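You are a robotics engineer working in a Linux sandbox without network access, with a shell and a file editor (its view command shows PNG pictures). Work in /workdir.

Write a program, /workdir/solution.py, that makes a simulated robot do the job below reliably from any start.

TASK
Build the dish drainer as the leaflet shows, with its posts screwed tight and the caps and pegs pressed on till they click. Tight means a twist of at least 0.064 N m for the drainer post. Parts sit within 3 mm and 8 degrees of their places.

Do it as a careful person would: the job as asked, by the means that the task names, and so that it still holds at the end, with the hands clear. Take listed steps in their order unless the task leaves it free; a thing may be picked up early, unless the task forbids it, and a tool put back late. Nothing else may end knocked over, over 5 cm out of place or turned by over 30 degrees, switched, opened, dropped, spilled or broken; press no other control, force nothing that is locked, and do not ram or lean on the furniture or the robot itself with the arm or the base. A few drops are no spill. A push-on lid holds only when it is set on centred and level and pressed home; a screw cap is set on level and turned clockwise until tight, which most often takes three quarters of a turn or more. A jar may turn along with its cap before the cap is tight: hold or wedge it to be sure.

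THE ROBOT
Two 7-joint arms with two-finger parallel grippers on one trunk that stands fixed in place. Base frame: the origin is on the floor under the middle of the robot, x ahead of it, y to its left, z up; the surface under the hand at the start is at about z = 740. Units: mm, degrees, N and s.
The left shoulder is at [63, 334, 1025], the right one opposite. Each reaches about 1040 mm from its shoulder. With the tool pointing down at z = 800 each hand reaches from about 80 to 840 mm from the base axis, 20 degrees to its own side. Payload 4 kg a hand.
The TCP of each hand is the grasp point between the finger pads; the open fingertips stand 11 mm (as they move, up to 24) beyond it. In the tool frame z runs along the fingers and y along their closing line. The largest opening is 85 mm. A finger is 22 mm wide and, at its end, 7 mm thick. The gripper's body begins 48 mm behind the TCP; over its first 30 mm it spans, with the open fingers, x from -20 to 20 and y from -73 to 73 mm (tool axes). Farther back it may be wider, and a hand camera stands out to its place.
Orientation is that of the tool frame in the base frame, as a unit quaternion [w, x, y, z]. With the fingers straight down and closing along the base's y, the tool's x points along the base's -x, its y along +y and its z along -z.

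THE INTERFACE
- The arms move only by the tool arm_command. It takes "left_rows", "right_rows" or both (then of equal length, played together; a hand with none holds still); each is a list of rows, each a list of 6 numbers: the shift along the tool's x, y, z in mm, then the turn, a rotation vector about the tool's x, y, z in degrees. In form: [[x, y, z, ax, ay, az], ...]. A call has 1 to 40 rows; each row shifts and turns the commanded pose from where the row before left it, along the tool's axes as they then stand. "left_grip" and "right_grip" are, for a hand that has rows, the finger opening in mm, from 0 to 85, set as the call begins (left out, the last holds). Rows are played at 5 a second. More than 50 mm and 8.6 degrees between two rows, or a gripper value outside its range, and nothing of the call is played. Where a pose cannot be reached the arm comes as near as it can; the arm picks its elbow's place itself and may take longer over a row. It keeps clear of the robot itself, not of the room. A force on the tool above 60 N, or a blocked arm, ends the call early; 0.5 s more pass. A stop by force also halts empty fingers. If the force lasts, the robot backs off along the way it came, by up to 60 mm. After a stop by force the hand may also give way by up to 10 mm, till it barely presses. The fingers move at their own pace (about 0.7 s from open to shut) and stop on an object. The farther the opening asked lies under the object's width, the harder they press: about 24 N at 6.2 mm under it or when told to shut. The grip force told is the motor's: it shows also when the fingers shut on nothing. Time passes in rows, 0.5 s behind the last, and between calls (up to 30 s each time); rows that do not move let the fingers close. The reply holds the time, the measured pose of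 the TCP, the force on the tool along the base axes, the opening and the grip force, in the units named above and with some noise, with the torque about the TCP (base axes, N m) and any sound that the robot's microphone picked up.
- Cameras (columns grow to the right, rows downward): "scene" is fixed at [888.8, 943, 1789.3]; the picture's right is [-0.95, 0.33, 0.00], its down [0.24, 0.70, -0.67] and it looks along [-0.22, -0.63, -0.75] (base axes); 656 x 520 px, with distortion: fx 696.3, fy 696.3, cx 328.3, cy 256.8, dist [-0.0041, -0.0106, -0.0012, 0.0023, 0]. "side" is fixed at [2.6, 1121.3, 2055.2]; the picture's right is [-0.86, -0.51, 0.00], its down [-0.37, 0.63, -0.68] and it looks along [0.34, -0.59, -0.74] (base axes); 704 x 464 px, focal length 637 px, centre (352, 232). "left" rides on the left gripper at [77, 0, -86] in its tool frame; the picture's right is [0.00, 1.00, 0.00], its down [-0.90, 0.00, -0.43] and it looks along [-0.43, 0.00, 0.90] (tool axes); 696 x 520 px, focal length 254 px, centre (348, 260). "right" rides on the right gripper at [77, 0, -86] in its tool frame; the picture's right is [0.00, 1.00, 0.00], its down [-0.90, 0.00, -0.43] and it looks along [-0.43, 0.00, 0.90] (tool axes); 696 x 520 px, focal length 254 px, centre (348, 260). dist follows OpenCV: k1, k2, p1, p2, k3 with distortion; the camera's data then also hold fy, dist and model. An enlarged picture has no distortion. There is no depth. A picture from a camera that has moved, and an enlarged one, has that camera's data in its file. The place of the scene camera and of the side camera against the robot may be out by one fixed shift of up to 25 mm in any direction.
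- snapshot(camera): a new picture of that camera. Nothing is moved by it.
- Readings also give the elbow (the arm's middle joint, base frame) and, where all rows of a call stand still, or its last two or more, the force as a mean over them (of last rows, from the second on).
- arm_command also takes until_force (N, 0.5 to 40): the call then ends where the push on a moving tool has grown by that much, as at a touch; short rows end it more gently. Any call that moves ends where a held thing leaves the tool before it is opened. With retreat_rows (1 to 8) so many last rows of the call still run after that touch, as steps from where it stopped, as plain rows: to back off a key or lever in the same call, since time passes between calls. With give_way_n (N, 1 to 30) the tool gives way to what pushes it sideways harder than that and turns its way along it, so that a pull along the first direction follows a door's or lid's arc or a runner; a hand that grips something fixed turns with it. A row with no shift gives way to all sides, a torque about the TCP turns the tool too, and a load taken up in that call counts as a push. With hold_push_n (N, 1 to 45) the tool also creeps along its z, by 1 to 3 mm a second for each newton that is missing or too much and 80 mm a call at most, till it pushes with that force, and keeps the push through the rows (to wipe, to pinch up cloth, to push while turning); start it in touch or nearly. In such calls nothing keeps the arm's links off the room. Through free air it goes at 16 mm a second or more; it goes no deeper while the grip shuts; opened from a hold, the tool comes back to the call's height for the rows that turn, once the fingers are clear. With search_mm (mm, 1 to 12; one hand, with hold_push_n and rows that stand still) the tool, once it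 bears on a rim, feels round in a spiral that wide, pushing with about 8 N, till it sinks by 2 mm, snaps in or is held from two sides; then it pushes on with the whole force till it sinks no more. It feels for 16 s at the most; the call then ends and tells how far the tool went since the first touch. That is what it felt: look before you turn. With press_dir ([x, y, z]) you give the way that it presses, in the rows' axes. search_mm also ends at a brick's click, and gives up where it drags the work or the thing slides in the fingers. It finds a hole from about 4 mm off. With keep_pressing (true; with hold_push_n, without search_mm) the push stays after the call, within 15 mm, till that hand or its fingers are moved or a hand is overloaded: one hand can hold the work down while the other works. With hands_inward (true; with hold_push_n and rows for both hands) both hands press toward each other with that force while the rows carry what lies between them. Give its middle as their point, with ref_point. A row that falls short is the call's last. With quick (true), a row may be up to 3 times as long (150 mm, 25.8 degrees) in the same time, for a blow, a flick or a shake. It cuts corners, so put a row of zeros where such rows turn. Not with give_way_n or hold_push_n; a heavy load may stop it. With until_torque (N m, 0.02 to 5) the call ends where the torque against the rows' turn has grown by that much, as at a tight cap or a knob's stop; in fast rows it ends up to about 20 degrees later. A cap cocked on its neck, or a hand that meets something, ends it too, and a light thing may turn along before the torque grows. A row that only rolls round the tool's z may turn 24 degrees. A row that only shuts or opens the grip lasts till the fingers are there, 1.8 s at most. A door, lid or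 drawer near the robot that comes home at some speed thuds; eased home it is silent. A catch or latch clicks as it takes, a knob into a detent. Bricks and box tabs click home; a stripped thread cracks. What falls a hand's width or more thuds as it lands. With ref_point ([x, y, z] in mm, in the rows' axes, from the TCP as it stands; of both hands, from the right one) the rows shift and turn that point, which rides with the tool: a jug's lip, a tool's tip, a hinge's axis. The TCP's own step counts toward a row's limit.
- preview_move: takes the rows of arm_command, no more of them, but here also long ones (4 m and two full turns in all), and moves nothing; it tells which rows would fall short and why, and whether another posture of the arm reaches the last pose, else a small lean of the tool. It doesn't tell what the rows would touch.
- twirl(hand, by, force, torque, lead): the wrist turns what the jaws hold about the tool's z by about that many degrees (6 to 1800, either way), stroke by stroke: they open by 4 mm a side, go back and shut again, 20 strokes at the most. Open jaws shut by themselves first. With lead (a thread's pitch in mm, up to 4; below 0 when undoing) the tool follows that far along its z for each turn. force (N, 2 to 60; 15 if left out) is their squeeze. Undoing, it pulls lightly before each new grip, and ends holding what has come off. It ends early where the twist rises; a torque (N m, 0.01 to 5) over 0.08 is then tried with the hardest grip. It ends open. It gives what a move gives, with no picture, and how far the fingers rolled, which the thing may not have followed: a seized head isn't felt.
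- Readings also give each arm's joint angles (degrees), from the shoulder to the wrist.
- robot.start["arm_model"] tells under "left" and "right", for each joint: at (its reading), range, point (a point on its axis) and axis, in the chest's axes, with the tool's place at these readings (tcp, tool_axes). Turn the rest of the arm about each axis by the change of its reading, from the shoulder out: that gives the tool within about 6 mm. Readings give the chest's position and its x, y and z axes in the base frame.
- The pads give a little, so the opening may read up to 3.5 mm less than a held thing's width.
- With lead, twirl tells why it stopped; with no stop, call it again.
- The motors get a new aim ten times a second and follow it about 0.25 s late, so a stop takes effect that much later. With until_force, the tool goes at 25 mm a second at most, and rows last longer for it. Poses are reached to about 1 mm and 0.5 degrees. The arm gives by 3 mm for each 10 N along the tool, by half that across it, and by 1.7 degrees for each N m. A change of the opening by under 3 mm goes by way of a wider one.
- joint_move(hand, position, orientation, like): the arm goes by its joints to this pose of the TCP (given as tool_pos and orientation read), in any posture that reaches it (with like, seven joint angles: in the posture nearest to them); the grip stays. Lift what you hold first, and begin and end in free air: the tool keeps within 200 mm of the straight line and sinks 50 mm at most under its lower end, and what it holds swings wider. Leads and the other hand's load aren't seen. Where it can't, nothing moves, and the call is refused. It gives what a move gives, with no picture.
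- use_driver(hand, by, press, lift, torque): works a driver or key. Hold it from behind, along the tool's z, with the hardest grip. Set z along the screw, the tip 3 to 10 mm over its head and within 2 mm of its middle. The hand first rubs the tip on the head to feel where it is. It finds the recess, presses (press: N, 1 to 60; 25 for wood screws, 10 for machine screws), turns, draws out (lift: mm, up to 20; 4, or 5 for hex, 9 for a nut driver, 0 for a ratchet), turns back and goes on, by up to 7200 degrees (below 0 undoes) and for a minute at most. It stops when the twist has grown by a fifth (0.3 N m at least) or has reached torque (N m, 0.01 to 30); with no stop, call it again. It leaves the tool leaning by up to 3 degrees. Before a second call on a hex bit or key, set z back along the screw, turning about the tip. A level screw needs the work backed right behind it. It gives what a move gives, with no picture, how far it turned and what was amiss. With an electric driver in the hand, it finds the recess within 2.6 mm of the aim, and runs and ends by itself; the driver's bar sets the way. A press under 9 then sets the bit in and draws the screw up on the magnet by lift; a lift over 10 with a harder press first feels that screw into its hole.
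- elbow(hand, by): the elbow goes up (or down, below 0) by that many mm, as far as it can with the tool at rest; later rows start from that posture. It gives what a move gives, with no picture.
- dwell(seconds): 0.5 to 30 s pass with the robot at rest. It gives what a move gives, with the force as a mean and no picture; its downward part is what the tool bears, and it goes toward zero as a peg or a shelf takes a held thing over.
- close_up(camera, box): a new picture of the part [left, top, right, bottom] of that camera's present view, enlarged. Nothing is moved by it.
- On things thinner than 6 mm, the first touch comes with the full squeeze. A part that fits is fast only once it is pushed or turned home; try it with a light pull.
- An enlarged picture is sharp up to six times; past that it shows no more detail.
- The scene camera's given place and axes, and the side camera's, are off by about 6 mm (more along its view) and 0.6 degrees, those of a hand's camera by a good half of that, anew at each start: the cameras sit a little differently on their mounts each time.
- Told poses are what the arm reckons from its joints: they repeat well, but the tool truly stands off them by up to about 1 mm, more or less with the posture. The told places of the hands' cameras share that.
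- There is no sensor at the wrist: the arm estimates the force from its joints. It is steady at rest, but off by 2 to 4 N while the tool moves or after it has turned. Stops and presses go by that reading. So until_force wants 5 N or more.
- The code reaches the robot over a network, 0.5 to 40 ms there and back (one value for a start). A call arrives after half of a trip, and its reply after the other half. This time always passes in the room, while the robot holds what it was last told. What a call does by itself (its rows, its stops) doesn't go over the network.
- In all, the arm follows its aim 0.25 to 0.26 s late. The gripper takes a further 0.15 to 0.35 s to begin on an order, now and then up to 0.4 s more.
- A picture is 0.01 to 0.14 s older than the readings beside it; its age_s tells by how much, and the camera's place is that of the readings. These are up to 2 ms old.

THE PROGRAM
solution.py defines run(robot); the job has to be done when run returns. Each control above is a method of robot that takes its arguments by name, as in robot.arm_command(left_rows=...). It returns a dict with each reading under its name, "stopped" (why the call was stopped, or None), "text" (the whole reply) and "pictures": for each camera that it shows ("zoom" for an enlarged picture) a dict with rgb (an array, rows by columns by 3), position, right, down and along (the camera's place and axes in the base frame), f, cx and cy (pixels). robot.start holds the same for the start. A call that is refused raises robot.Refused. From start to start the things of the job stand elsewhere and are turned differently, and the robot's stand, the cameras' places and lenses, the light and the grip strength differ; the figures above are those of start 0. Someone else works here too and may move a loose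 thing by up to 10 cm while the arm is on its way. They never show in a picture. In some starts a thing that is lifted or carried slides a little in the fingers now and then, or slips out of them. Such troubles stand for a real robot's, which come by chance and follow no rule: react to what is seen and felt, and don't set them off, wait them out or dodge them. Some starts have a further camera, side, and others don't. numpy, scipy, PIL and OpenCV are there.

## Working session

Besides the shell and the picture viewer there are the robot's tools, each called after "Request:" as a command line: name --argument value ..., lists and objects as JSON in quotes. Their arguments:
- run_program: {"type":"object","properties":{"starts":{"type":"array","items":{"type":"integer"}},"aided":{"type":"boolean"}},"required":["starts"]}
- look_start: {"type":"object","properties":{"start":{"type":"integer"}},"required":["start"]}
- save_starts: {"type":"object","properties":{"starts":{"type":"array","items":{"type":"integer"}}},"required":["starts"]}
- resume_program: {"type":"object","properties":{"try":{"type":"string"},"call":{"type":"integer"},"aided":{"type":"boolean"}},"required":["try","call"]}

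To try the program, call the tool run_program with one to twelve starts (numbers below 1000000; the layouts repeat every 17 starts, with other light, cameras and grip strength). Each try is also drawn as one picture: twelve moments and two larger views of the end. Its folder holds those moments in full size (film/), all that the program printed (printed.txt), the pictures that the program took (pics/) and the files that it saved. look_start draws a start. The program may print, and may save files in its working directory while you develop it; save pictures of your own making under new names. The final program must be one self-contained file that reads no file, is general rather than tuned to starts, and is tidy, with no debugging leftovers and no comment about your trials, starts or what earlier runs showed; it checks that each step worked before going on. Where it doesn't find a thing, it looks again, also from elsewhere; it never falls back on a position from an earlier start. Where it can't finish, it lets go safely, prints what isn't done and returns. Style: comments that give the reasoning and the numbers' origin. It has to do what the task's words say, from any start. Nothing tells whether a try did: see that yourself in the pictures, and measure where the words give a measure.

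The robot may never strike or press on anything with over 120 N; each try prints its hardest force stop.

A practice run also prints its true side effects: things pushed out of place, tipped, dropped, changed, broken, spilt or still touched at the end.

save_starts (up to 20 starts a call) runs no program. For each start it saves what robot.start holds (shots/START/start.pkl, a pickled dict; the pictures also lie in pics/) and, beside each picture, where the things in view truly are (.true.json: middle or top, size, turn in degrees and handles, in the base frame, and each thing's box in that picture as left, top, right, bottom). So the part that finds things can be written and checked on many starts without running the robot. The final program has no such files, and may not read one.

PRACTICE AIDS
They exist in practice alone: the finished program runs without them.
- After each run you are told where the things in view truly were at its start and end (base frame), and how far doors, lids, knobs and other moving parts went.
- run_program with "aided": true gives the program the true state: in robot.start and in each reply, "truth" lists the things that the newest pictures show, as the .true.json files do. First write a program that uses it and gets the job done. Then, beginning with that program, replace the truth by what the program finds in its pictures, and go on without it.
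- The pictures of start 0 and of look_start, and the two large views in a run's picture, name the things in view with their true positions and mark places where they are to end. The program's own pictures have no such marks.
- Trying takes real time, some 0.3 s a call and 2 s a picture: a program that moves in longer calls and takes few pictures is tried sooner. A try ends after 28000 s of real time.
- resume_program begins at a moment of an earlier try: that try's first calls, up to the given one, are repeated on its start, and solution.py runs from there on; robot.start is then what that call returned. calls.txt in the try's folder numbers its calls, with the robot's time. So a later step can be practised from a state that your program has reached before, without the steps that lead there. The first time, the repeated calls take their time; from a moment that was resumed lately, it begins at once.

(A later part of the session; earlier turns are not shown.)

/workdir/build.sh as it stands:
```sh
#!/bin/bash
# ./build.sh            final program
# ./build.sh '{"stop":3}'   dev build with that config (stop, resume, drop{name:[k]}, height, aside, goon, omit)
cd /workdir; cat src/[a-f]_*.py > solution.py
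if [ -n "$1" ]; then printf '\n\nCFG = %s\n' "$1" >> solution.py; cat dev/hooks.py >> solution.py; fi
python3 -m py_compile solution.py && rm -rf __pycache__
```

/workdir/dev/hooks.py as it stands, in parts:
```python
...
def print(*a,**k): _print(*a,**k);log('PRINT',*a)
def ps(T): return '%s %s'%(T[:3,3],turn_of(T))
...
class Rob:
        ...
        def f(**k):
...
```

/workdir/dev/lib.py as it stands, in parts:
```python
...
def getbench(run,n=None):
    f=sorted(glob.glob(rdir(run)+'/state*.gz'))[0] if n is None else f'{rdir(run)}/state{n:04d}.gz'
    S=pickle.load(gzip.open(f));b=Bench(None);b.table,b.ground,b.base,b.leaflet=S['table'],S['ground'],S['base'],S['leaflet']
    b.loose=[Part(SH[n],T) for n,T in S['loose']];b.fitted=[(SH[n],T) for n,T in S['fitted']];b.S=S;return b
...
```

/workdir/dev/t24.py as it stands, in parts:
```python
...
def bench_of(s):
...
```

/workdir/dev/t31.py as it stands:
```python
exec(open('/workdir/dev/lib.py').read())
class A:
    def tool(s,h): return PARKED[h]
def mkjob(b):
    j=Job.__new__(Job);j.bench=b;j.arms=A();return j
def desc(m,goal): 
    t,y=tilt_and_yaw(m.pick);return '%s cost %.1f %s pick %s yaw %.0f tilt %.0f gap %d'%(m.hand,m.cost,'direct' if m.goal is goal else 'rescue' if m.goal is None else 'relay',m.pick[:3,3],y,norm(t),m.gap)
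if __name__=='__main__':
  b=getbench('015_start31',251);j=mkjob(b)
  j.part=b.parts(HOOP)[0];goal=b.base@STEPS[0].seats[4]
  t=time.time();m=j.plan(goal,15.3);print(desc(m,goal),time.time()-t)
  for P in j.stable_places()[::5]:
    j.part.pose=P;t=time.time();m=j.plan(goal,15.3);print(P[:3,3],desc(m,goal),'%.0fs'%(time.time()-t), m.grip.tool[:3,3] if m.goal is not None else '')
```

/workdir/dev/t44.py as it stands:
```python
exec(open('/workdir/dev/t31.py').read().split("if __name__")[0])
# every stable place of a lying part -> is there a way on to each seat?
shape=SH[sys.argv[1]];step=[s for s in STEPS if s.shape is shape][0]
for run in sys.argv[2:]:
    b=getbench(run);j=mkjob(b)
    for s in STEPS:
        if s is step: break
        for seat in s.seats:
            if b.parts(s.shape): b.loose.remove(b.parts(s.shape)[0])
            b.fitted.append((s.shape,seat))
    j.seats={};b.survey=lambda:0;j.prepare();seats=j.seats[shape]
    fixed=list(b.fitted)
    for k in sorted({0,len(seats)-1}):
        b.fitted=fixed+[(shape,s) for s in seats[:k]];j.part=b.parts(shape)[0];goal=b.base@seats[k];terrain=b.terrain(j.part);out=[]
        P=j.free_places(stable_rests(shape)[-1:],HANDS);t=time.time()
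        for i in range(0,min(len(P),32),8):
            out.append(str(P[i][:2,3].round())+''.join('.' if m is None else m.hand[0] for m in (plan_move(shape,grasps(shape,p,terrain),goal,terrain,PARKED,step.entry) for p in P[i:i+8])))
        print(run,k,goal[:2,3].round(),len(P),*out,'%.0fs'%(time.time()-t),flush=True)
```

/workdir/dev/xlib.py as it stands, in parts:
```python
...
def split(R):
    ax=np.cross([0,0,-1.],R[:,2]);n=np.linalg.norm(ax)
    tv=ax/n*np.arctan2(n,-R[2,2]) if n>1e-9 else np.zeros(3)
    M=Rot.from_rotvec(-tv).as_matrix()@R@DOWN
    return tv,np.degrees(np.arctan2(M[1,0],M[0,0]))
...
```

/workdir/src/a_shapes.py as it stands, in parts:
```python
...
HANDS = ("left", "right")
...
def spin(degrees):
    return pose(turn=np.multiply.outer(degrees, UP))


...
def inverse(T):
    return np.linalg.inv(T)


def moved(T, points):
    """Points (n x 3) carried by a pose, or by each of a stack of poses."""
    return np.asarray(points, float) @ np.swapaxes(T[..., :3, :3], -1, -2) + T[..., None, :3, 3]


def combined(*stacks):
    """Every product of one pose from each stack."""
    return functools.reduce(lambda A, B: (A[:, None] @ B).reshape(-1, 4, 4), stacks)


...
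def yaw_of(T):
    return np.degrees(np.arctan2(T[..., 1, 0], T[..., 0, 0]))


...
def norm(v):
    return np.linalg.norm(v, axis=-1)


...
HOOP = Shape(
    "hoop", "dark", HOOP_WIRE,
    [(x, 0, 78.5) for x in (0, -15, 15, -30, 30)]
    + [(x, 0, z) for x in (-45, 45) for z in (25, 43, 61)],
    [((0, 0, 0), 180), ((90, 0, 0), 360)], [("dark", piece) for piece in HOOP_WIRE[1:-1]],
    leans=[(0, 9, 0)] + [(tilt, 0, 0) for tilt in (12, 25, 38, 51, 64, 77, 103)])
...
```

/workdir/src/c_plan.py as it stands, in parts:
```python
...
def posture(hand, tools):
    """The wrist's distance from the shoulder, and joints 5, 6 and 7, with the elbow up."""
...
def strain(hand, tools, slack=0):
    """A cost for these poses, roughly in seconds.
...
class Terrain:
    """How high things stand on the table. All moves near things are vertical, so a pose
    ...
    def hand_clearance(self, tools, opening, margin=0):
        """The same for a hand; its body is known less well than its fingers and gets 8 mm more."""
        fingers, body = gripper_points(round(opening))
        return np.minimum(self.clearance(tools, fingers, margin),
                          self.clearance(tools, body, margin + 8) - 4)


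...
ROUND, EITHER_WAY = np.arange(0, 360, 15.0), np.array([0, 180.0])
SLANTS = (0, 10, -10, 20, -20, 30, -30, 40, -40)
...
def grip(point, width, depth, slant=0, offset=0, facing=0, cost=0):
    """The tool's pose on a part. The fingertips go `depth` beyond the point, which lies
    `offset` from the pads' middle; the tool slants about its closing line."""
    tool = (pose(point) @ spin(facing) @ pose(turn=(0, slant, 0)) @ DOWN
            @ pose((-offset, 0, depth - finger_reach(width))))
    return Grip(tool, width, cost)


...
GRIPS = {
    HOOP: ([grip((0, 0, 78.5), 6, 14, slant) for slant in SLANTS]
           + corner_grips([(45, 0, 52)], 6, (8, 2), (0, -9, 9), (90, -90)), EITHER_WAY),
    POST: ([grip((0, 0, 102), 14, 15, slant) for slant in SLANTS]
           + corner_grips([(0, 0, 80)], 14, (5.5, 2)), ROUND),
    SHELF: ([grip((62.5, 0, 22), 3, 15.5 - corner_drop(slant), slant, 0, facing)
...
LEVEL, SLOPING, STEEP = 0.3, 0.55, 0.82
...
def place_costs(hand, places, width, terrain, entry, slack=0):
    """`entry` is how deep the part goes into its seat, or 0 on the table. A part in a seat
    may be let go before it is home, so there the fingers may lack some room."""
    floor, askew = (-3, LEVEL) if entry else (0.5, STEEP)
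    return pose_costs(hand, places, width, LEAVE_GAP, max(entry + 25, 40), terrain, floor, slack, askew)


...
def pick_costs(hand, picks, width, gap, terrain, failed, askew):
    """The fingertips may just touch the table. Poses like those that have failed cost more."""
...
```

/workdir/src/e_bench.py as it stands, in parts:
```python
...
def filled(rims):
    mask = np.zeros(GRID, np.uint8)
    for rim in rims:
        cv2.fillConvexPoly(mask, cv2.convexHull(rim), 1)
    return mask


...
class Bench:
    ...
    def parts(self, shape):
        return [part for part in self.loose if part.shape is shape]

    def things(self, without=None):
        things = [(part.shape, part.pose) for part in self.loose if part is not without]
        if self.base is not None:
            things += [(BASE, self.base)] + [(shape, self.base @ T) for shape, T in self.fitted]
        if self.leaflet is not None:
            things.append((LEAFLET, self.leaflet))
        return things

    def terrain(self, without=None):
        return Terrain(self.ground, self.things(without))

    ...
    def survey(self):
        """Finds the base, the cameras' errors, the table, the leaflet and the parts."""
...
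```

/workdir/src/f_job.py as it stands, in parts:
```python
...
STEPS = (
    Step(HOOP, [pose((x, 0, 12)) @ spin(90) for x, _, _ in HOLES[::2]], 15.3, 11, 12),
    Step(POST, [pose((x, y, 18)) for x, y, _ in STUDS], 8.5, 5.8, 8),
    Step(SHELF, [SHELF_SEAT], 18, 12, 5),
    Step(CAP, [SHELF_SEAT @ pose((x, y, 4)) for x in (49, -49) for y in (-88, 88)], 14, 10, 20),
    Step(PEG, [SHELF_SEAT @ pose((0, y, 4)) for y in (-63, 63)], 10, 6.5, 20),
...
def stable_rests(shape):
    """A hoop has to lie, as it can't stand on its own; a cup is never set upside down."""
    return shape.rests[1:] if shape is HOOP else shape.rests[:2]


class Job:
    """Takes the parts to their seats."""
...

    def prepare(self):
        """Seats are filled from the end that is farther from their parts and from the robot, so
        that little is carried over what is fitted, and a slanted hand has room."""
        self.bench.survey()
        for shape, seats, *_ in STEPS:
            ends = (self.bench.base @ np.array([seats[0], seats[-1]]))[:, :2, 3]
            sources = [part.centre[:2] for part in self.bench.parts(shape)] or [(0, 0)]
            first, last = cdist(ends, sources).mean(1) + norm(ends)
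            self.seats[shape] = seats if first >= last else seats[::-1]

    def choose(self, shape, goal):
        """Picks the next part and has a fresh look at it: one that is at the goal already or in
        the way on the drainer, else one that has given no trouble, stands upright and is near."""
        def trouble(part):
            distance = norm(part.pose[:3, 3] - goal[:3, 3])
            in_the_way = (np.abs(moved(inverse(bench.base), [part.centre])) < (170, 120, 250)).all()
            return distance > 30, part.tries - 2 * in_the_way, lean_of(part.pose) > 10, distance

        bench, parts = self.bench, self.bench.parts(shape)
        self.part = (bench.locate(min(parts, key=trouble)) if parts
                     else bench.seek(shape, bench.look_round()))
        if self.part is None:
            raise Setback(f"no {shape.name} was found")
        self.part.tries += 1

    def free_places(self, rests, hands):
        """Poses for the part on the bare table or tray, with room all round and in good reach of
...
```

```bash
cd /workdir && cat > dev/t45.py <<'EOF'
exec(open('/workdir/dev/t31.py').read().split("if __name__")[0])
shape=HOOP;step=STEPS[0]
for run in sys.argv[1:]:
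    b=getbench(run);j=mkjob(b);j.seats={};b.survey=lambda:0;j.prepare();seats=j.seats[shape]
    b.fitted=[(shape,s) for s in seats[:4]];ps=b.parts(HOOP);b.loose=[p for p in b.loose if p not in ps[1:]];j.part=ps[0];goal=b.base@seats[4];terrain=b.terrain(j.part)
    print(run,goal[:3,3],yaw_of(b.base))
    P=np.array(j.free_places(stable_rests(shape),HANDS)[:32])
    for slant in (25,-25,35,-35,45,-45,55,-55):
      for facing in (90,-90):
        g=grip((45,0,52),6,8,slant,0,facing);o=''
        for h in HANDS:
            T=goal@spin(EITHER_WAY)@g.tool;ps_=posture(h,T)
            o+=' | %s '%h[0]+' '.join('S%d H%4.0f(tw%4.0f b%3.0f r%4.0f)'%(np.isfinite(s),c,tw,be,ro) for s,c,tw,be,ro in zip(strain(h,T),terrain.hand_clearance(T,20),ps_.twist,ps_.bend,ps_.roll))
            g2=grip((45,0,52),6,2,slant,-9*np.sign(slant),facing);g3=grip((45,0,52),6,2,slant,9*np.sign(slant),facing)
            o+=' picks %d'%max(np.isfinite(pick_costs(h,np.r_[P,P@spin(180)]@gg.tool,6,8,terrain,(),SLOPING)).sum() for gg in (g2,g3))
        print('%3d %3d'%(slant,facing),o)
EOF
python3 dev/t45.py 014_start20 015_start21
```

```text
014_start20 [423.21  82.68 751.28] -89.63551382343869
 25  90  | l S1 H  40(tw -46 b 35 r 113) S1 H -10(tw  17 b 63 r-152) picks 0 | r S1 H  40(tw -15 b 93 r-145) S1 H -10(tw  51 b 24 r  95) picks 0
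 25 -90  | l S1 H -10(tw  19 b 69 r-143) S1 H  40(tw -61 b 27 r 126) picks 0 | r S1 H -10(tw  40 b 33 r  89) S1 H  40(tw -12 b 84 r-153) picks 0
-25  90  | l S1 H  -8(tw  19 b 69 r  37) S1 H  40(tw -61 b 27 r -54) picks 0 | r S1 H  -8(tw  40 b 33 r -91) S1 H  40(tw -12 b 84 r  27) picks 0
-25 -90  | l S1 H  30(tw -46 b 35 r -67) S1 H  -8(tw  17 b 63 r  28) picks 0 | r S1 H  30(tw -15 b 93 r  35) S1 H  -8(tw  51 b 24 r -85) picks 0
 35  90  | l S1 H -11(tw -62 b 40 r 135) S1 H -23(tw  20 b 74 r-155) picks 0 | r S0 H -11(tw -20 b112 r-143) S1 H -23(tw  85 b 28 r 134) picks 0
 35 -90  | l S1 H -23(tw  23 b 80 r-147) S1 H  39(tw -78 b 35 r 152) picks 0 | r S1 H -23(tw  65 b 34 r 117) S0 H  39(tw -16 b 99 r-154) picks 0
-35  90  | l S1 H -23(tw  23 b 80 r  33) S1 H  39(tw -78 b 35 r -28) picks 1 | r S1 H -23(tw  65 b 34 r -63) S0 H  39(tw -16 b 99 r  26) picks 0
-35 -90  | l S1 H -11(tw -62 b 40 r -45) S1 H -23(tw  20 b 74 r  25) picks 2 | r S0 H -11(tw -20 b112 r  37) S1 H -23(tw  85 b 28 r -46) picks 2
 45  90  | l S1 H -34(tw -72 b 48 r 151) S1 H -27(tw  23 b 85 r-157) picks 2 | r S0 H -34(tw -29 b127 r-137) S0 H -27(tw 103 b 39 r 158) picks 3
 45 -90  | l S1 H -27(tw  27 b 91 r-148) S0 H  39(tw -86 b 45 r 169) picks 2 | r S1 H -27(tw  84 b 41 r 140) S0 H  39(tw -21 b116 r-151) picks 0
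-45  90  | l S1 H -27(tw  27 b 91 r  32) S1 H  36(tw -86 b 45 r -11) picks 3 | r S1 H -27(tw  84 b 41 r -40) S0 H  36(tw -21 b116 r  29) picks 1
-45 -90  | l S1 H -35(tw -72 b 48 r -29) S1 H -27(tw  23 b 85 r  23) picks 2 | r S0 H -35(tw -29 b127 r  43) S0 H -27(tw 103 b 39 r -22) picks 5
 55  90  | l S0 H -51(tw -77 b 57 r 162) S1 H -31(tw  26 b 96 r-158) picks 2 | r S0 H -51(tw -35 b132 r-135) S0 H -31(tw 110 b 53 r 173) picks 7
 55 -90  | l S1 H -31(tw  31 b102 r-148) S0 H  39(tw -87 b 55 r 179) picks 4 | r S1 H -31(tw  95 b 51 r 156) S0 H  39(tw -30 b135 r-142) picks 5
-55  90  | l S1 H -46(tw  31 b102 r  32) S1 H  11(tw -87 b 55 r  -1) picks 5 | r S1 H -46(tw  95 b 51 r -24) S0 H  11(tw -30 b135 r  38) picks 4
-55 -90  | l S1 H -48(tw -77 b 57 r -18) S1 H -39(tw  26 b 96 r  22) picks 3 | r S0 H -48(tw -35 b132 r  45) S0 H -39(tw 110 b 53 r  -7) picks 8
015_start21 [ 265.81 -102.83  751.46] 18.069019987758185
 25  90  | l S0 H  40(tw  36 b 45 r-128) S1 H -10(tw -27 b 62 r 126) picks 0 | r S0 H  40(tw -99 b 21 r-154) S0 H -10(tw   7 b 57 r 171) picks 0
 25 -90  | l S1 H -10(tw -28 b 54 r 135) S0 H  40(tw  31 b 54 r-119) picks 0 | r S0 H -10(tw  12 b 59 r 163) S0 H  40(tw-139 b 24 r-179) picks 0
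-25  90  | l S1 H  -8(tw -28 b 54 r -45) S0 H  40(tw  31 b 54 r  61) picks 0 | r S1 H  -8(tw  12 b 59 r -17) S0 H  40(tw-139 b 24 r   1) picks 0
-25 -90  | l S0 H  35(tw  36 b 45 r  52) S1 H  -8(tw -27 b 62 r -54) picks 0 | r S0 H  35(tw -99 b 21 r  26) S1 H  -8(tw   7 b 57 r  -9) picks 0
 35  90  | l S0 H  24(tw  44 b 52 r-140) S1 H -23(tw -34 b 70 r 133) picks 0 | r S0 H  24(tw-113 b 35 r 178) S0 H -23(tw   8 b 69 r 172) picks 0
 35 -90  | l S1 H -23(tw -34 b 62 r 143) S0 H  39(tw  40 b 60 r-129) picks 0 | r S0 H -23(tw  14 b 71 r 165) S0 H  39(tw-144 b 51 r 157) picks 0
-35  90  | l S1 H -23(tw -34 b 62 r -37) S0 H  39(tw  40 b 60 r  51) picks 1 | r S1 H -23(tw  14 b 71 r -15) S0 H  39(tw-144 b 51 r -23) picks 4
-35 -90  | l S0 H  24(tw  44 b 52 r  40) S1 H -23(tw -34 b 70 r -47) picks 1 | r S0 H  24(tw-113 b 35 r  -2) S1 H -23(tw   8 b 69 r  -8) picks 3
 45  90  | l S0 H  26(tw  49 b 60 r-149) S1 H -27(tw -39 b 78 r 138) picks 1 | r S0 H  26(tw-114 b 49 r 160) S0 H -27(tw   9 b 80 r 173) picks 3
 45 -90  | l S1 H -27(tw -38 b 71 r 148) S0 H  39(tw  47 b 67 r-137) picks 2 | r S0 H -27(tw  15 b 82 r 166) S0 H  39(tw-137 b 82 r 122) picks 4
-45  90  | l S1 H -27(tw -38 b 71 r -32) S0 H  39(tw  47 b 67 r  43) picks 3 | r S1 H -27(tw  15 b 82 r -14) S0 H  39(tw-137 b 82 r -58) picks 4
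-45 -90  | l S0 H  30(tw  49 b 60 r  31) S1 H -27(tw -39 b 78 r -42) picks 1 | r S0 H  30(tw-114 b 49 r -20) S1 H -27(tw   9 b 80 r  -7) picks 5
 55  90  | l S0 H  27(tw  53 b 69 r-155) S1 H -31(tw -44 b 86 r 141) picks 4 | r S0 H  27(tw-108 b 59 r 147) S0 H -31(tw   9 b 90 r 173) picks 4
 55 -90  | l S1 H -31(tw -41 b 80 r 152) S0 H  39(tw  52 b 75 r-143) picks 3 | r S0 H -31(tw  17 b 93 r 167) S0 H  39(tw-125 b 87 r  93) picks 4
-55  90  | l S1 H -46(tw -41 b 80 r -28) S0 H  34(tw  52 b 75 r  37) picks 5 | r S1 H -46(tw  17 b 93 r -13) S0 H  34(tw-125 b 87 r -87) picks 5
-55 -90  | l S0 H  27(tw  53 b 69 r  25) S1 H -40(tw -44 b 86 r -39) picks 6 | r S0 H  27(tw-108 b 59 r -33) S1 H -40(tw   9 b 90 r  -7) picks 7
```

```bash
cd /workdir && cat > dev/t46.py <<'EOF'
exec(open('/workdir/dev/t24.py').read().split("if __name__")[0])
shape=HOOP;step=STEPS[0]
G=np.array([grip((45,0,52),6,2,slant,o,facing).tool for slant,o in((-45,9),(-55,9),(45,-9),(55,-9)) for facing in (90,-90)])
for s in range(17):
    b=bench_of(s);out='%2d base %s yaw %4.0f rack %s'%(s,b.base[:2,3].round(),yaw_of(b.base),moved(inverse(b.base),[p.centre for p in b.parts(HOOP)]).mean(0)[:2].round())
    b.loose=[p for p in b.loose if p.shape is not HOOP]
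    for name,seats in (('B',step.seats),('A',step.seats[::-1])):
        out+='  '+name
        for k in range(5):
            b.fitted=[(shape,T) for T in seats[:k]];terrain=b.terrain();T=combined(b.base@seats[k]@spin(EITHER_WAY),G)
            c=np.array([place_costs(h,T,6,terrain,15.3) for h in HANDS]);out+=' %d/%.0f'%(np.isfinite(c).sum(),c.min())
    print(out,flush=True)
EOF
python3 dev/t46.py
```

```text
 0 base [604.   0.] yaw  -11 rack [-64. 334.]  B 9/5 0/inf 0/inf 0/inf 0/inf  A 6/5 6/5 6/5 7/5 7/5
 1 base [ 516. -131.] yaw  -90 rack [-314.   13.]  B 20/5 8/5 8/5 8/5 8/5  A 22/5 14/5 14/5 10/5 10/5
 2 base [452.  68.] yaw  -89 rack [-312.  -17.]  B 16/5 14/5 12/5 14/5 14/5  A 19/5 5/5 4/5 4/5 2/5
 3 base [424. -56.] yaw  -90 rack [-296.  -19.]  B 14/5 12/5 8/5 5/5 6/5  A 15/5 5/5 4/5 4/5 2/5
 4 base [397. -60.] yaw   18 rack [100. 283.]  B 12/5 12/5 12/5 11/5 10/5  A 14/5 2/5 0/inf 0/inf 0/inf
 5 base [ 417. -124.] yaw   87 rack [301.  12.]  B 16/5 9/5 9/5 9/5 12/5  A 17/5 5/5 5/5 5/5 6/5
 6 base [439.  19.] yaw  -91 rack [-320.  -40.]  B 12/5 10/5 12/5 12/5 10/5  A 17/5 5/5 4/5 4/5 2/5
 7 base [402. 105.] yaw -178 rack [ -13. -285.]  B 6/5 6/5 6/5 6/5 5/5  A 9/5 3/5 1/5 0/inf 0/inf
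 8 base [455. 115.] yaw  179 rack [   1. -268.]  B 6/5 6/5 6/5 6/5 8/5  A 9/5 0/inf 0/inf 0/inf 0/inf
 9 base [435. -33.] yaw  -90 rack [-323.  -30.]  B 15/5 12/5 10/5 10/5 6/5  A 16/5 4/5 4/5 4/5 3/5
10 base [ 614. -123.] yaw  -86 rack [-316.  -37.]  B 12/5 8/5 8/5 8/5 8/5  A 19/5 10/5 7/5 4/5 4/5
11 base [524. -18.] yaw  -93 rack [-307.  -35.]  B 19/5 12/5 12/5 10/5 10/5  A 17/5 7/5 6/5 5/5 5/5
12 base [497.  39.] yaw  -91 rack [-300.  -47.]  B 17/5 14/5 14/5 14/5 12/5  A 18/5 5/5 3/5 3/5 3/5
13 base [500. -24.] yaw  -89 rack [-314.   10.]  B 19/5 14/5 14/5 10/5 9/5  A 18/5 9/5 7/5 7/5 5/5
14 base [ 498. -119.] yaw  -92 rack [-307.  -54.]  B 13/5 9/5 7/5 7/5 7/5  A 21/5 13/5 7/5 6/5 4/5
15 base [537.  40.] yaw  -89 rack [-301.  -27.]  B 20/5 16/5 14/5 14/5 10/5  A 17/5 6/5 7/5 5/5 4/5
16 base [535. -20.] yaw  -90 rack [-310.  -30.]  B 21/5 14/5 10/5 10/5 8/5  A 17/5 7/5 6/5 5/5 5/5
```

```bash
cd /workdir && python3 - <<'EOF'
def sub(path, old, new):
    s=open(path).read()
    assert s.count(old)==1,(path,old,s.count(old))
    open(path,'w').write(s.replace(old,new))
F='src/f_job.py'
s=open(F).read();a=s.index("    def prepare(self):");b=s.index("    def choose(")
s=s[:a]+'''    def prepare(self):
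        """Surveys the table, and settles from which end each row of seats is filled."""
        self.bench.survey()
        for step in STEPS:
            self.seats[step.shape] = max(step.seats, step.seats[::-1],
                                         key=functools.partial(self.ease, step))

    def ease(self, step, seats):
        """Rates an order of seats. Starting far from the parts, little is carried over what is
        fitted. But a fallen hoop can only be brought by a slanted hand, from the side of the
        empty holes, so for hoops the choice of grips at the last seat counts."""
        bench, goals = self.bench, self.bench.base @ np.array(seats)
        if step.shape is not HOOP:
            return sum(norm(goals[0, :3, 3] - part.centre) for part in bench.parts(step.shape))
        terrain = Terrain(bench.ground, bench.things() + [(HOOP, goal) for goal in goals[:-1]])
        slanted = np.array([each.tool for each in GRIPS[HOOP][0][len(SLANTS):]])
        tools = combined(goals[-1] @ spin(EITHER_WAY), slanted)
        return sum(np.isfinite(place_costs(hand, tools, 6, terrain, step.entry)).sum() for hand in HANDS)

'''+s[b:]
open(F,'w').write(s)
EOF
cat > dev/t47.py <<'EOF'
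exec(open('/workdir/dev/t24.py').read().split("if __name__")[0])
for s in range(17):
    j=Job.__new__(Job);j.bench=bench_of(s);st=STEPS[0];print(s,j.ease(st,st.seats),j.ease(st,st.seats[::-1]),end=' | ')
EOF
python3 dev/t47.py; echo;python3 dev/t44.py hoop 014_start17 014_start20 014_start24 014_start33 > tmp/o1.txt & cd /workdir; python3 dev/t44.py hoop 015_start21 015_start23 015_start31 016_start18; wait; cat tmp/o1.txt
```

```text
0 0 70 | 1 68 53 | 2 126 22 | 3 78 15 | 4 96 0 | 5 113 55 | 6 106 16 | 7 59 6 | 8 72 0 | 9 81 23 | 10 72 25 | 11 92 30 | 12 120 17 | 13 92 31 | 14 66 29 | 15 108 21 | 16 84 30 | 
015_start21 0 [ 266. -103.] 96 [466.   7.]lrrllrll [ 684. -401.]r...r..r [684. 381.]....ll.l [ 738. -267.]r......r 10s
015_start21 4 [384. -64.] 96 [466.   7.]rrlllr.l [ 684. -401.]r......r [684. 381.]....ll.l [ 738. -267.]r......r 10s
015_start23 0 [442. 157.] 96 [436. -13.]lrrllrll [ 660. -243.]r...lll. [706. 447.]....ll.l [ 662. -343.]r...rl.r 10s
015_start23 4 [439.  33.] 96 [436. -13.]rrrl..ll [ 660. -243.]rr....lr [706. 447.]....ll.. [ 662. -343.]r...rl.r 10s
015_start31 0 [503.  18.] 72 [ 494. -151.]rrrrrrl. [ 736. -357.]r....r.r [736. 301.]....ll.. [ 504. -635.]r.rrr.rr 9s
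015_start31 4 [ 499. -106.] 72 [ 494. -151.]rrrr.r.. [ 736. -357.]r....r.r [736. 301.]........ [ 504. -635.]r.rrr.rr 9s
016_start18 0 [517.   7.] 56 [716. 459.]l...ll.. [ 512. -163.]rrrrrr.. [488. 487.]rlllll.. [ 536. -633.]r..rr.rr 9s
016_start18 4 [ 516. -117.] 56 [716. 459.]........ [ 512. -163.]rrrr.r.. [488. 487.]r....... [ 536. -633.]r..rr.rr 10s
014_start17 0 [590.   3.] 48 [546. 625.].....l.. [664.  23.]r...lrrl [678. 643.].....l.. [ 718. -455.]....rr.r 10s
014_start17 4 [468.  26.] 48 [546. 625.]........ [670.  11.]r....... [678. 643.]........ [ 718. -455.]r...rr.r 10s
014_start20 0 [423.  83.] 88 [428. -89.]rrrllrll [ 684. -437.].......r [686. 251.]....ll.r [ 692. -537.].....r.r 10s
014_start20 4 [424. -41.] 88 [428. -89.]rr...r.l [ 684. -437.].......r [686. 251.]....l.rr [ 692. -537.]....rrrr 9s
014_start24 0 [540. 111.] 96 [328. 143.].rrl.... [ 696. -143.]r....rlr [450. 669.].....l.. [ 690. -243.]r...rrlr 9s
014_start24 4 [416. 106.] 96 [328. 143.].r...... [ 696. -143.]r....rlr [450. 669.].....l.. [ 690. -243.]r...rrlr 9s
014_start33 0 [535. 118.] 80 [534. -53.]rrrlrrll [ 738. -287.]r......r [452. 569.]llllll.. [ 436. -547.]rrrrr..r 9s
014_start33 4 [535.  -6.] 80 [534. -53.]rrr..rl. [ 738. -287.]r......r [452. 569.]....l... [ 436. -547.]rrrrr..r 9s
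```

```bash
cd /workdir && sed -i 's/for k in sorted({0,len(seats)-1}):/for k in (range(len(seats)) if shape is not HOOP else (0,4)):/; s/min(len(P),32),8)/min(len(P),16),8)/' dev/t44.py; (for s in post peg; do python3 dev/t44.py $s 014_start17 014_start24 015_start21 016_start18; done > tmp/o1.txt) & python3 dev/t44.py cap 014_start17 014_start24 015_start21 016_start18; wait; cat tmp/o1.txt
```

```text
014_start17 0 [ 722. -113.] 96 [455. -56.].....lrr [493. 176.]lll.r..r 17s
014_start17 1 [756.  60.] 96 [455. -56.].....lrr [493. 176.]lll.r..r 16s
014_start17 2 [626. -94.] 96 [455. -56.].....lrr [493. 176.]lll.r..r 17s
014_start17 3 [660.  79.] 96 [455. -56.].....llr [493. 176.]lll.r... 17s
014_start24 0 [365.  16.] 96 [439. -72.]rl...lrr [339. -84.]l...ll.r 21s
014_start24 1 [358. 192.] 96 [439. -72.]ll...lrr [339. -84.]l...ll.r 20s
014_start24 2 [268.  12.] 96 [439. -72.]rl...lrr [339. -84.]l...ll.r 19s
014_start24 3 [260. 188.] 96 [439. -72.]rl...lrr [339. -84.]l...ll.r 19s
015_start21 0 [ 555. -101.] 96 [335.  80.]...rrl.. [ 529. -198.]......r. 15s
015_start21 1 [501.  66.] 96 [335.  80.]...rrl.. [ 529. -198.]......r. 16s
015_start21 2 [ 462. -131.] 96 [335.  80.]...rrl.. [ 529. -198.]......r. 15s
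015_start21 3 [408.  36.] 96 [335.  80.]...rrl.. [ 529. -198.]......r. 14s
016_start18 0 [ 427. -268.] 96 [423.  -2.]...rll.. [357. -78.]..rrll.. 16s
016_start18 1 [ 603. -270.] 96 [423.  -2.]...rll.. [357. -78.]..rrll.. 17s
016_start18 2 [ 428. -170.] 96 [423.  -2.]...rll.. [357. -78.]..rrll.. 17s
016_start18 3 [ 604. -172.] 96 [423.  -2.]...rrl.. [357. -78.]..rr.l.. 17s
014_start17 0 [ 722. -113.] 40 [482. 584.]..ll..ll [ 654. -496.]..r..r.. 5s
014_start17 1 [756.  60.] 40 [482. 584.]..ll..ll [ 654. -496.]..r..r.. 5s
014_start17 2 [626. -94.] 40 [482. 584.]..ll..ll [ 654. -496.]..r..r.. 5s
014_start17 3 [660.  79.] 40 [482. 584.]..ll..ll [ 654. -496.]..r..r.. 5s
014_start24 0 [365.  16.] 96 [260.  92.].....ll. [ 634. -186.]...rlrr. 5s
014_start24 1 [358. 192.] 96 [258. 104.].....l.. [ 634. -186.]...rlrr. 5s
014_start24 2 [268.  12.] 96 [256. 102.].....l.. [ 634. -186.]...rlrr. 5s
014_start24 3 [260. 188.] 96 [256. 102.]........ [ 634. -186.]...rlrr. 5s
015_start21 0 [ 555. -101.] 96 [404. -24.]rll....r [ 622. -442.]..rr.rr. 5s
015_start21 1 [501.  66.] 96 [404. -24.].ll..... [ 622. -442.]..rr.rr. 5s
015_start21 2 [ 462. -131.] 96 [404. -24.]........ [ 622. -442.]..rr.rr. 5s
015_start21 3 [408.  36.] 96 [404. -24.]........ [ 622. -442.]..rr.rr. 5s
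016_start18 0 [ 427. -268.] 56 [656. 418.]...l.ll. [ 442. -210.]r...l.rr 5s
016_start18 1 [ 603. -270.] 56 [656. 418.]...l.ll. [ 442. -210.]r......r 5s
016_start18 2 [ 428. -170.] 56 [656. 418.]...l.ll. [ 442. -210.]........ 5s
016_start18 3 [ 604. -172.] 56 [656. 418.]...l.ll. [ 454. -210.]......r. 5s
014_start17 0 [703.  45.] 80 [469. 176.]llllrl.r [ 473. -476.]rrrr.rrr 7s
014_start17 1 [679. -79.] 80 [469. 176.]llllrl.r [ 473. -476.]rrrr.rrr 7s
014_start24 0 [310. 165.] 96 [405. -74.]rrl.llrr [305. -96.]rr..llrr 8s
014_start24 1 [315.  39.] 96 [405. -74.]rll.llrr [305. -96.]rl..llrr 7s
015_start21 0 [462.  27.] 96 [291.  76.].llrrl.. [ 505. -198.].....rrr 5s
015_start21 1 [501. -92.] 96 [291.  76.].llrrl.. [ 505. -198.].....rrr 5s
016_start18 0 [ 578. -220.] 96 [415. 396.]llll.lll [ 629. -322.].....rrr 5s
016_start18 1 [ 452. -220.] 96 [415. 396.]llll.lll [ 629. -322.].....rrr 5s
```

```bash
cd /workdir && ./build.sh '{"drop":{"hoop":[1],"post":[0],"cap":[1]},"flip":2}' && python3 dev/mock.py slip /workdir/runs/015_start21/state0101.gz 2>&1 | tail -12; grep -n "flip" tmp/mock/log.txt | head -5; python3 dev/mock.py blind 2>&1 | tail -4
```

```text
Setback: the hoop is not in the fingers.
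Setback: injected drop.
Setback: no hoop was found.
Setback: no hoop was found.
Setback: no hoop was found.
Setback: no hoop was found.
Setback: no hoop was found.
Setback: no hoop was found.
Not done: hoop 5, post 1, post 2, post 3, post 4, shelf 1, cap 1, cap 2, cap 3, cap 4, peg 1, peg 2, cup 1, making sure of the clicks.
end t 473 real 104 calls 643
1:   0    0.0 CFG {'drop': {'hoop': [1], 'post': [0], 'cap': [1]}, 'flip': 2, 'resume': '/workdir/runs/015_start21/state0101.gz'}
216: 268  152.2 flip from [0, 0, 0, 0, 0, 0, np.float64(22.47943439710313)]
218: 269  152.2 flipped [0, 0, 0, 0, 0, 0, np.float64(22.47943439710313)]
221: 271  155.0 flip from [0, 0, 0, 0, 0, 0, np.float64(22.479434397103102)]
223: 272  155.0 flipped [0, 0, 0, 0, 0, 0, np.float64(22.479434397103102)]
Setback: the base, the table or the leaflet was not found.
Setback: the base, the table or the leaflet was not found.
Not done: finding the parts, hoop 1, hoop 2, hoop 3, hoop 4, hoop 5, post 1, post 2, post 3, post 4, shelf 1, cap 1, cap 2, cap 3, cap 4, peg 1, peg 2, cup 1, making sure of the clicks.
end t 277 real 9 calls 325
```

```bash
cd /workdir && rm -f tmp/claim_* && ./build.sh '{"tag":"a","seed":5,"variants":[{"flip":1,"drop":{"hoop":[1,3,4],"post":[2],"cap":[0],"cup":[0]}},{"drop":{"post":[0,1,3],"shelf":[0],"peg":[1],"cap":[3]}},{"drop":{"hoop":[2],"cap":[0,1,2],"peg":[0,1],"cup":[0]}},{"drop":{"hoop":[0,4],"post":[3],"shelf":[0],"cap":[2],"peg":[0]}}]}' && rm -rf tmp/src_017 && cp -r src tmp/src_017
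```

```text
(no output)
```

Request:
run_program --starts '[2,5,8,9]'

```text
start 2: the program ran to its end; ended at 1214 s after 741 calls; force stops 2, the hardest at 71 N; side effects: none; picture: runs/017_start2/film.png
truly, at the start (base frame, mm): drainer base middle [452.0, 68.0, 753.0], turned -89.0 degrees; plate hoop middle [430.0, 464.0, 789.0], turned -90.0 degrees; plate hoop middle [430.0, 422.0, 789.0], turned -90.0 degrees; plate hoop middle [430.0, 380.0, 789.0], turned -90.0 degrees; plate hoop middle [429.0, 338.0, 789.0], turned -90.0 degrees; plate hoop middle [429.0, 296.0, 789.0], turned -90.0 degrees; drainer shelf middle [309.0, -209.0, 761.0], turned 91.0 degrees; cutlery cup middle [421.0, -409.0, 783.0], turned 104.0 degrees; drainer post middle [550.0, 462.0, 812.0], turned -90.0 degrees; ball cap middle [304.0, 525.0, 751.0], turned 108.0 degrees; drainer post middle [550.0, 407.0, 812.0], turned -90.0 degrees; ball cap middle [282.0, 152.0, 751.0], turned 157.0 degrees; drainer post middle [550.0, 352.0, 812.0], turned -90.0 degrees; ball cap middle [281.0, 83.0, 751.0], turned -4.0 degrees; drainer post middle [549.0, 297.0, 812.0], turned -90.0 degrees; ball cap middle [244.0, -45.0, 751.0], turned -113.0 degrees
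truly, at the end (base frame, mm): drainer base middle [452.0, 68.0, 753.0], turned -89.0 degrees; plate hoop middle [451.0, 146.0, 793.0], turned -89.0 degrees; plate hoop middle [450.0, 177.0, 793.0], turned -89.0 degrees; plate hoop middle [452.0, 113.0, 793.0], turned -89.0 degrees; plate hoop middle [302.0, 113.0, 758.0], turned -66.0 degrees; plate hoop middle [449.0, 206.0, 793.0], turned -89.0 degrees; drainer shelf middle [309.0, -209.0, 761.0], turned 91.0 degrees; cutlery cup middle [421.0, -409.0, 783.0], turned 104.0 degrees; drainer post middle [550.0, 462.0, 812.0], turned -90.0 degrees; ball cap middle [304.0, 525.0, 751.0], turned 108.0 degrees; drainer post middle [550.0, 407.0, 812.0], turned -90.0 degrees; ball cap middle [282.0, 152.0, 751.0], turned 157.0 degrees; drainer post middle [550.0, 352.0, 812.0], turned -90.0 degrees; ball cap middle [281.0, 83.0, 751.0], turned -4.0 degrees; drainer post middle [549.0, 297.0, 812.0], turned -90.0 degrees; ball cap middle [244.0, -45.0, 751.0], turned -113.0 degrees
Setback: joint_move was refused: it found no way there; nothing moved.
Setback: the left hand stopped in row 5 (left hand): the held thing left the tool; the commanded pose is now the measured one.
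Setback: the right hand stopped in row 3 (left hand): the held thing left the tool; the commanded pose is now the measured one.
Setback: injected drop.
Setback: no hoop was found.
Setback: the right hand stopped in row 3 (right hand): the force on the tool passed its limit at 71 N (the readings are from after the stop); the commanded pose is now the measured one.
Setback: the right hand stopped in row 3 (right hand): the force on the tool passed its limit at 60 N (the readings are from after the stop); the commanded pose is now the measured one.
Setback: no hoop was found.
Setback: the right hand stopped in row 4 (right hand): the arm was blocked (hand on something outside); the commanded pose is now the measured one.
Setback: the hoop is not where it was.
Not done: hoop 5, post 1, post 2, post 3, post 4, shelf 1, cap 1, cap 2, cap 3, cap 4, peg 1, peg 2, cup 1, making sure of the clicks.
end t 1214 real 1772 calls 740

start 5: the program ran to its end; ended at 1453 s after 1013 calls; force stops 0; side effects: none; picture: runs/017_start5/film.png
truly, at the start (base frame, mm): drainer base middle [417.0, -124.0, 753.0], turned 87.0 degrees; plate hoop middle [421.0, 261.0, 789.0], turned -90.0 degrees; plate hoop middle [421.0, 219.0, 789.0], turned -90.0 degrees; plate hoop middle [421.0, 177.0, 789.0], turned -90.0 degrees; plate hoop middle [421.0, 135.0, 789.0], turned -90.0 degrees; plate hoop middle [422.0, 93.0, 789.0], turned -90.0 degrees; drainer shelf middle [447.0, -380.0, 767.0], turned -90.0 degrees; cutlery cup middle [257.0, -577.0, 783.0], turned -16.0 degrees; drainer post middle [541.0, 260.0, 812.0], turned -90.0 degrees; ball cap middle [286.0, 341.0, 751.0], turned -115.0 degrees; drainer post middle [541.0, 205.0, 812.0], turned -90.0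 degrees; ball cap middle [223.0, 15.0, 751.0], turned 78.0 degrees; drainer post middle [541.0, 150.0, 812.0], turned -90.0 degrees; ball cap middle [270.0, -133.0, 751.0], turned 20.0 degrees; drainer post middle [542.0, 95.0, 812.0], turned -90.0 degrees; ball cap middle [331.0, 279.0, 759.0], turned 25.0 degrees
truly, at the end (base frame, mm): drainer base middle [415.0, -115.0, 753.0], turned 89.0 degrees; plate hoop middle [415.0, -130.0, 793.0], turned -91.0 degrees; plate hoop middle [414.0, -161.0, 793.0], turned -91.0 degrees; plate hoop middle [413.0, -189.0, 793.0], turned -91.0 degrees; plate hoop middle [413.0, -223.0, 793.0], turned -91.0 degrees; plate hoop middle [412.0, -251.0, 793.0], turned -91.0 degrees; drainer shelf middle [417.0, -27.0, 879.0], turned -91.0 degrees; cutlery cup middle [417.0, -28.0, 853.0], turned 80.0 degrees; drainer post middle [505.0, 21.0, 822.0], turned 179.0 degrees; ball cap middle [327.0, -74.0, 883.0], turned -65.0 degrees; drainer post middle [329.0, 24.0, 822.0], turned -134.0 degrees; ball cap middle [329.0, 24.0, 883.0], turned 99.0 degrees; drainer post middle [503.0, -77.0, 822.0], turned 168.0 degrees; ball cap middle [505.0, 21.0, 883.0], turned 15.0 degrees; drainer post middle [327.0, -74.0, 822.0], turned -109.0 degrees; ball cap middle [503.0, -77.0, 883.0], turned -51.0 degrees
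Setback: injected drop.
Setback: injected drop.
Setback: injected drop.
Setback: injected drop.
Setback: injected drop.
Setback: the cap is not where it was.
Setback: injected drop.
The dish drainer is built.
end t 1453 real 2374 calls 1013

start 8: the program ran to its end; ended at 2620 s after 1794 calls; force stops 0; side effects: none; picture: runs/017_start8/film.png
truly, at the start (base frame, mm): drainer base middle [455.0, 115.0, 753.0], turned 179.0 degrees; plate hoop middle [461.0, 467.0, 789.0], turned -91.0 degrees; plate hoop middle [460.0, 425.0, 789.0], turned -91.0 degrees; plate hoop middle [459.0, 383.0, 789.0], turned -91.0 degrees; plate hoop middle [458.0, 341.0, 789.0], turned -91.0 degrees; plate hoop middle [457.0, 299.0, 789.0], turned -91.0 degrees; drainer shelf middle [418.0, -81.0, 760.0], turned 89.0 degrees; cutlery cup middle [490.0, -332.0, 791.0], turned 177.0 degrees; drainer post middle [581.0, 462.0, 812.0], turned -91.0 degrees; ball cap middle [566.0, 520.0, 751.0], turned -49.0 degrees; drainer post middle [580.0, 407.0, 812.0], turned -91.0 degrees; ball cap middle [540.0, 441.0, 759.0], turned -176.0 degrees; drainer post middle [579.0, 352.0, 812.0], turned -91.0 degrees; ball cap middle [483.0, 555.0, 751.0], turned -73.0 degrees; drainer post middle [577.0, 297.0, 812.0], turned -91.0 degrees; ball cap middle [389.0, 489.0, 759.0], turned 9.0 degrees
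truly, at the end (base frame, mm): drainer base middle [451.0, 114.0, 753.0], turned 179.0 degrees; plate hoop middle [465.0, 114.0, 793.0], turned 179.0 degrees; plate hoop middle [499.0, 114.0, 793.0], turned 179.0 degrees; plate hoop middle [527.0, 113.0, 793.0], turned 179.0 degrees; plate hoop middle [561.0, 113.0, 793.0], turned 179.0 degrees; plate hoop middle [592.0, 111.0, 793.0], turned 179.0 degrees; drainer shelf middle [362.0, 116.0, 879.0], turned 179.0 degrees; cutlery cup middle [490.0, -332.0, 791.0], turned 177.0 degrees; drainer post middle [315.0, 205.0, 822.0], turned -6.0 degrees; ball cap middle [315.0, 205.0, 883.0], turned -77.0 degrees; drainer post middle [312.0, 29.0, 822.0], turned -152.0 degrees; ball cap middle [410.0, 27.0, 883.0], turned 119.0 degrees; drainer post middle [413.0, 203.0, 822.0], turned -121.0 degrees; ball cap middle [312.0, 29.0, 883.0], turned -150.0 degrees; drainer post middle [410.0, 27.0, 822.0], turned -118.0 degrees; ball cap middle [413.0, 203.0, 883.0], turned 10.0 degrees
Setback: injected drop.
Setback: injected drop.
Setback: the hoop does not enter its seat.
Setback: the hoop does not enter its seat.
Setback: the right hand stopped in row 3 (right hand): the arm was blocked (arm near the robot's body); the commanded pose is now the measured one.
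Setback: the right hand stopped in row 1 (right hand): the held thing left the tool; the commanded pose is now the measured one.
Setback: injected drop.
Setback: the post did not stay as it was set down.
Setback: the post did not stay as it was set down.
Setback: the right hand stopped in row 9 (right hand): the held thing left the tool; the commanded pose is now the measured one.
Setback: injected drop.
Setback: injected drop.
Setback: injected drop.
Setback: the fingers can't get at the peg.
Setback: the fingers can't get at the peg.
Setback: the fingers can't get at the peg.
Setback: the fingers can't get at the peg.
Setback: the fingers can't get at the peg.
Setback: the fingers can't get at the peg.
Setback: the fingers can't get at the peg.
Setback: the fingers can't get at the peg.
Not done: peg 2, cup 1, making sure of the clicks.
end t 2620 real 4290 calls 1794

start 9: the program ran to its end; ended at 1363 s after 811 calls; force stops 1, the hardest at 60 N; side effects: none; picture: runs/017_start9/film.png
truly, at the start (base frame, mm): drainer base middle [435.0, -33.0, 753.0], turned -90.0 degrees; plate hoop middle [405.0, 374.0, 789.0], turned -90.0 degrees; plate hoop middle [405.0, 332.0, 789.0], turned -90.0 degrees; plate hoop middle [405.0, 290.0, 789.0], turned -90.0 degrees; plate hoop middle [405.0, 248.0, 789.0], turned -90.0 degrees; plate hoop middle [405.0, 206.0, 789.0], turned -90.0 degrees; drainer shelf middle [415.0, -280.0, 767.0], turned -90.0 degrees; cutlery cup middle [689.0, -354.0, 783.0], turned 115.0 degrees; drainer post middle [525.0, 373.0, 812.0], turned -90.0 degrees; ball cap middle [660.0, 431.0, 751.0], turned -152.0 degrees; drainer post middle [525.0, 318.0, 812.0], turned -90.0 degrees; ball cap middle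 [510.0, 446.0, 751.0], turned -135.0 degrees; drainer post middle [525.0, 263.0, 812.0], turned -90.0 degrees; ball cap middle [328.0, 477.0, 751.0], turned -29.0 degrees; drainer post middle [525.0, 208.0, 812.0], turned -90.0 degrees; ball cap middle [240.0, -42.0, 751.0], turned -148.0 degrees
truly, at the end (base frame, mm): drainer base middle [435.0, -33.0, 753.0], turned -90.0 degrees; plate hoop middle [434.0, 12.0, 793.0], turned -90.0 degrees; plate hoop middle [435.0, 43.0, 793.0], turned -90.0 degrees; plate hoop middle [297.0, 41.0, 754.0], turned -9.0 degrees; plate hoop middle [434.0, 74.0, 793.0], turned -90.0 degrees; plate hoop middle [434.0, 105.0, 793.0], turned -90.0 degrees; drainer shelf middle [415.0, -280.0, 767.0], turned -90.0 degrees; cutlery cup middle [689.0, -354.0, 783.0], turned 115.0 degrees; drainer post middle [525.0, 373.0, 812.0], turned -90.0 degrees; ball cap middle [660.0, 431.0, 751.0], turned -152.0 degrees; drainer post middle [525.0, 318.0, 812.0], turned -90.0 degrees; ball cap middle [510.0, 446.0, 751.0], turned -135.0 degrees; drainer post middle [525.0, 263.0, 812.0], turned -90.0 degrees; ball cap middle [328.0, 477.0, 751.0], turned -29.0 degrees; drainer post middle [525.0, 208.0, 812.0], turned -90.0 degrees; ball cap middle [240.0, -42.0, 751.0], turned -148.0 degrees
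Setback: injected drop.
Setback: no hoop was found.
Setback: no hoop was found.
Setback: the right hand stopped in row 1 (right hand): the arm was blocked (hand on something outside); the commanded pose is now the measured one.
Setback: the right hand stopped in row 3 (right hand): the force on the tool passed its limit at 60 N (the readings are from after the stop); the commanded pose is now the measured one.
Setback: no hoop was found.
Setback: no hoop was found.
Not done: hoop 5, post 1, post 2, post 3, post 4, shelf 1, cap 1, cap 2, cap 3, cap 4, peg 1, peg 2, cup 1, making sure of the clicks.
end t 1363 real 1987 calls 811
```

```bash
cd /workdir; for r in 017_start2 017_start9; do echo "=== $r"; grep -nE 'CFG|PRINT|DROP|====' runs/$r/log.txt | cut -c1-190; done
```

```text
=== 017_start2
1:   0    0.0 CFG {'tag': 'a', 'seed': 5, 'flip': 1, 'drop': {'hoop': [1, 3, 4], 'post': [2], 'cap': [0], 'cup': [0]}}
122:  85  109.8 ==== install hoop 0 real 257
191: 118  170.8 ==== install hoop 1 real 336
195: 120  173.8 PRINT Setback: joint_move was refused: it found no way there; nothing moved.
196: 120  173.8 ==== install hoop 1 real 340
215: 133  188.6 PRINT Setback: the left hand stopped in row 5 (left hand): the held thing left the tool; the commanded pose is now the measured one.
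216: 133  188.6 ==== install hoop 1 real 360
247: 155  216.1 PRINT Setback: the right hand stopped in row 3 (left hand): the held thing left the tool; the commanded pose is now the measured one.
248: 155  216.1 ==== install hoop 1 real 396
309: 196  264.3 ==== install hoop 2 real 470
362: 232  306.3 ==== install hoop 3 real 536
385: 249  326.9 DROP hoop at [294.9 175.4 827.9]
388: 251  329.4 PRINT Setback: injected drop.
389: 251  329.4 ==== install hoop 3 real 566
588: 412  605.6 ==== install hoop 4 real 969
699: 508  790.1 PRINT Setback: no hoop was found.
700: 508  790.1 ==== install hoop 4 real 1218
803: 599  957.4 PRINT Setback: the right hand stopped in row 3 (right hand): the force on the tool passed its limit at 71 N (the readings are from after the stop); the commanded pose is now 
804: 599  957.4 ==== install hoop 4 real 1432
809: 603  960.6 PRINT Setback: the right hand stopped in row 3 (right hand): the force on the tool passed its limit at 60 N (the readings are from after the stop); the commanded pose is now 
810: 603  960.6 ==== install hoop 4 real 1437
898: 679 1080.4 PRINT Setback: no hoop was found.
899: 679 1080.4 ==== install hoop 4 real 1607
939: 717 1178.3 PRINT Setback: the right hand stopped in row 4 (right hand): the arm was blocked (hand on something outside); the commanded pose is now the measured one.
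940: 717 1178.3 ==== install hoop 4 real 1734
957: 727 1190.0 PRINT Setback: the hoop is not where it was.
971: 740 1213.6 PRINT Not done: hoop 5, post 1, post 2, post 3, post 4, shelf 1, cap 1, cap 2, cap 3, cap 4, peg 1, peg 2, cup 1, making sure of the clicks.
972: 740 1213.6 PRINT end t 1214 real 1772 calls 740
=== 017_start9
1:   0    0.0 CFG {'tag': 'a', 'seed': 5, 'drop': {'hoop': [2], 'cap': [0, 1, 2], 'peg': [0, 1], 'cup': [0]}}
115:  78   99.5 ==== install hoop 0 real 251
184: 111  160.7 ==== install hoop 1 real 328
238: 148  198.7 ==== install hoop 2 real 385
261: 165  218.9 DROP hoop at [293.7 111.6 824.5]
264: 167  221.4 PRINT Setback: injected drop.
265: 167  221.4 ==== install hoop 2 real 411
455: 313  455.6 ==== install hoop 3 real 752
506: 347  493.7 ==== install hoop 4 real 812
625: 445  684.3 PRINT Setback: no hoop was found.
626: 445  684.3 ==== install hoop 4 real 1084
761: 559  909.6 PRINT Setback: no hoop was found.
762: 559  909.6 ==== install hoop 4 real 1364
799: 594  972.3 PRINT Setback: the right hand stopped in row 1 (right hand): the arm was blocked (hand on something outside); the commanded pose is now the measured one.
800: 594  972.3 ==== install hoop 4 real 1447
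805: 598  976.9 PRINT Setback: the right hand stopped in row 3 (right hand): the force on the tool passed its limit at 60 N (the readings are from after the stop); the commanded pose is now 
806: 598  976.9 ==== install hoop 4 real 1453
946: 710 1160.7 PRINT Setback: no hoop was found.
947: 710 1160.7 ==== install hoop 4 real 1725
1065: 807 1352.0 PRINT Setback: no hoop was found.
1070: 811 1363.4 PRINT Not done: hoop 5, post 1, post 2, post 3, post 4, shelf 1, cap 1, cap 2, cap 3, cap 4, peg 1, peg 2, cup 1, making sure of the clicks.
1071: 811 1363.4 PRINT end t 1363 real 1987 calls 811
```

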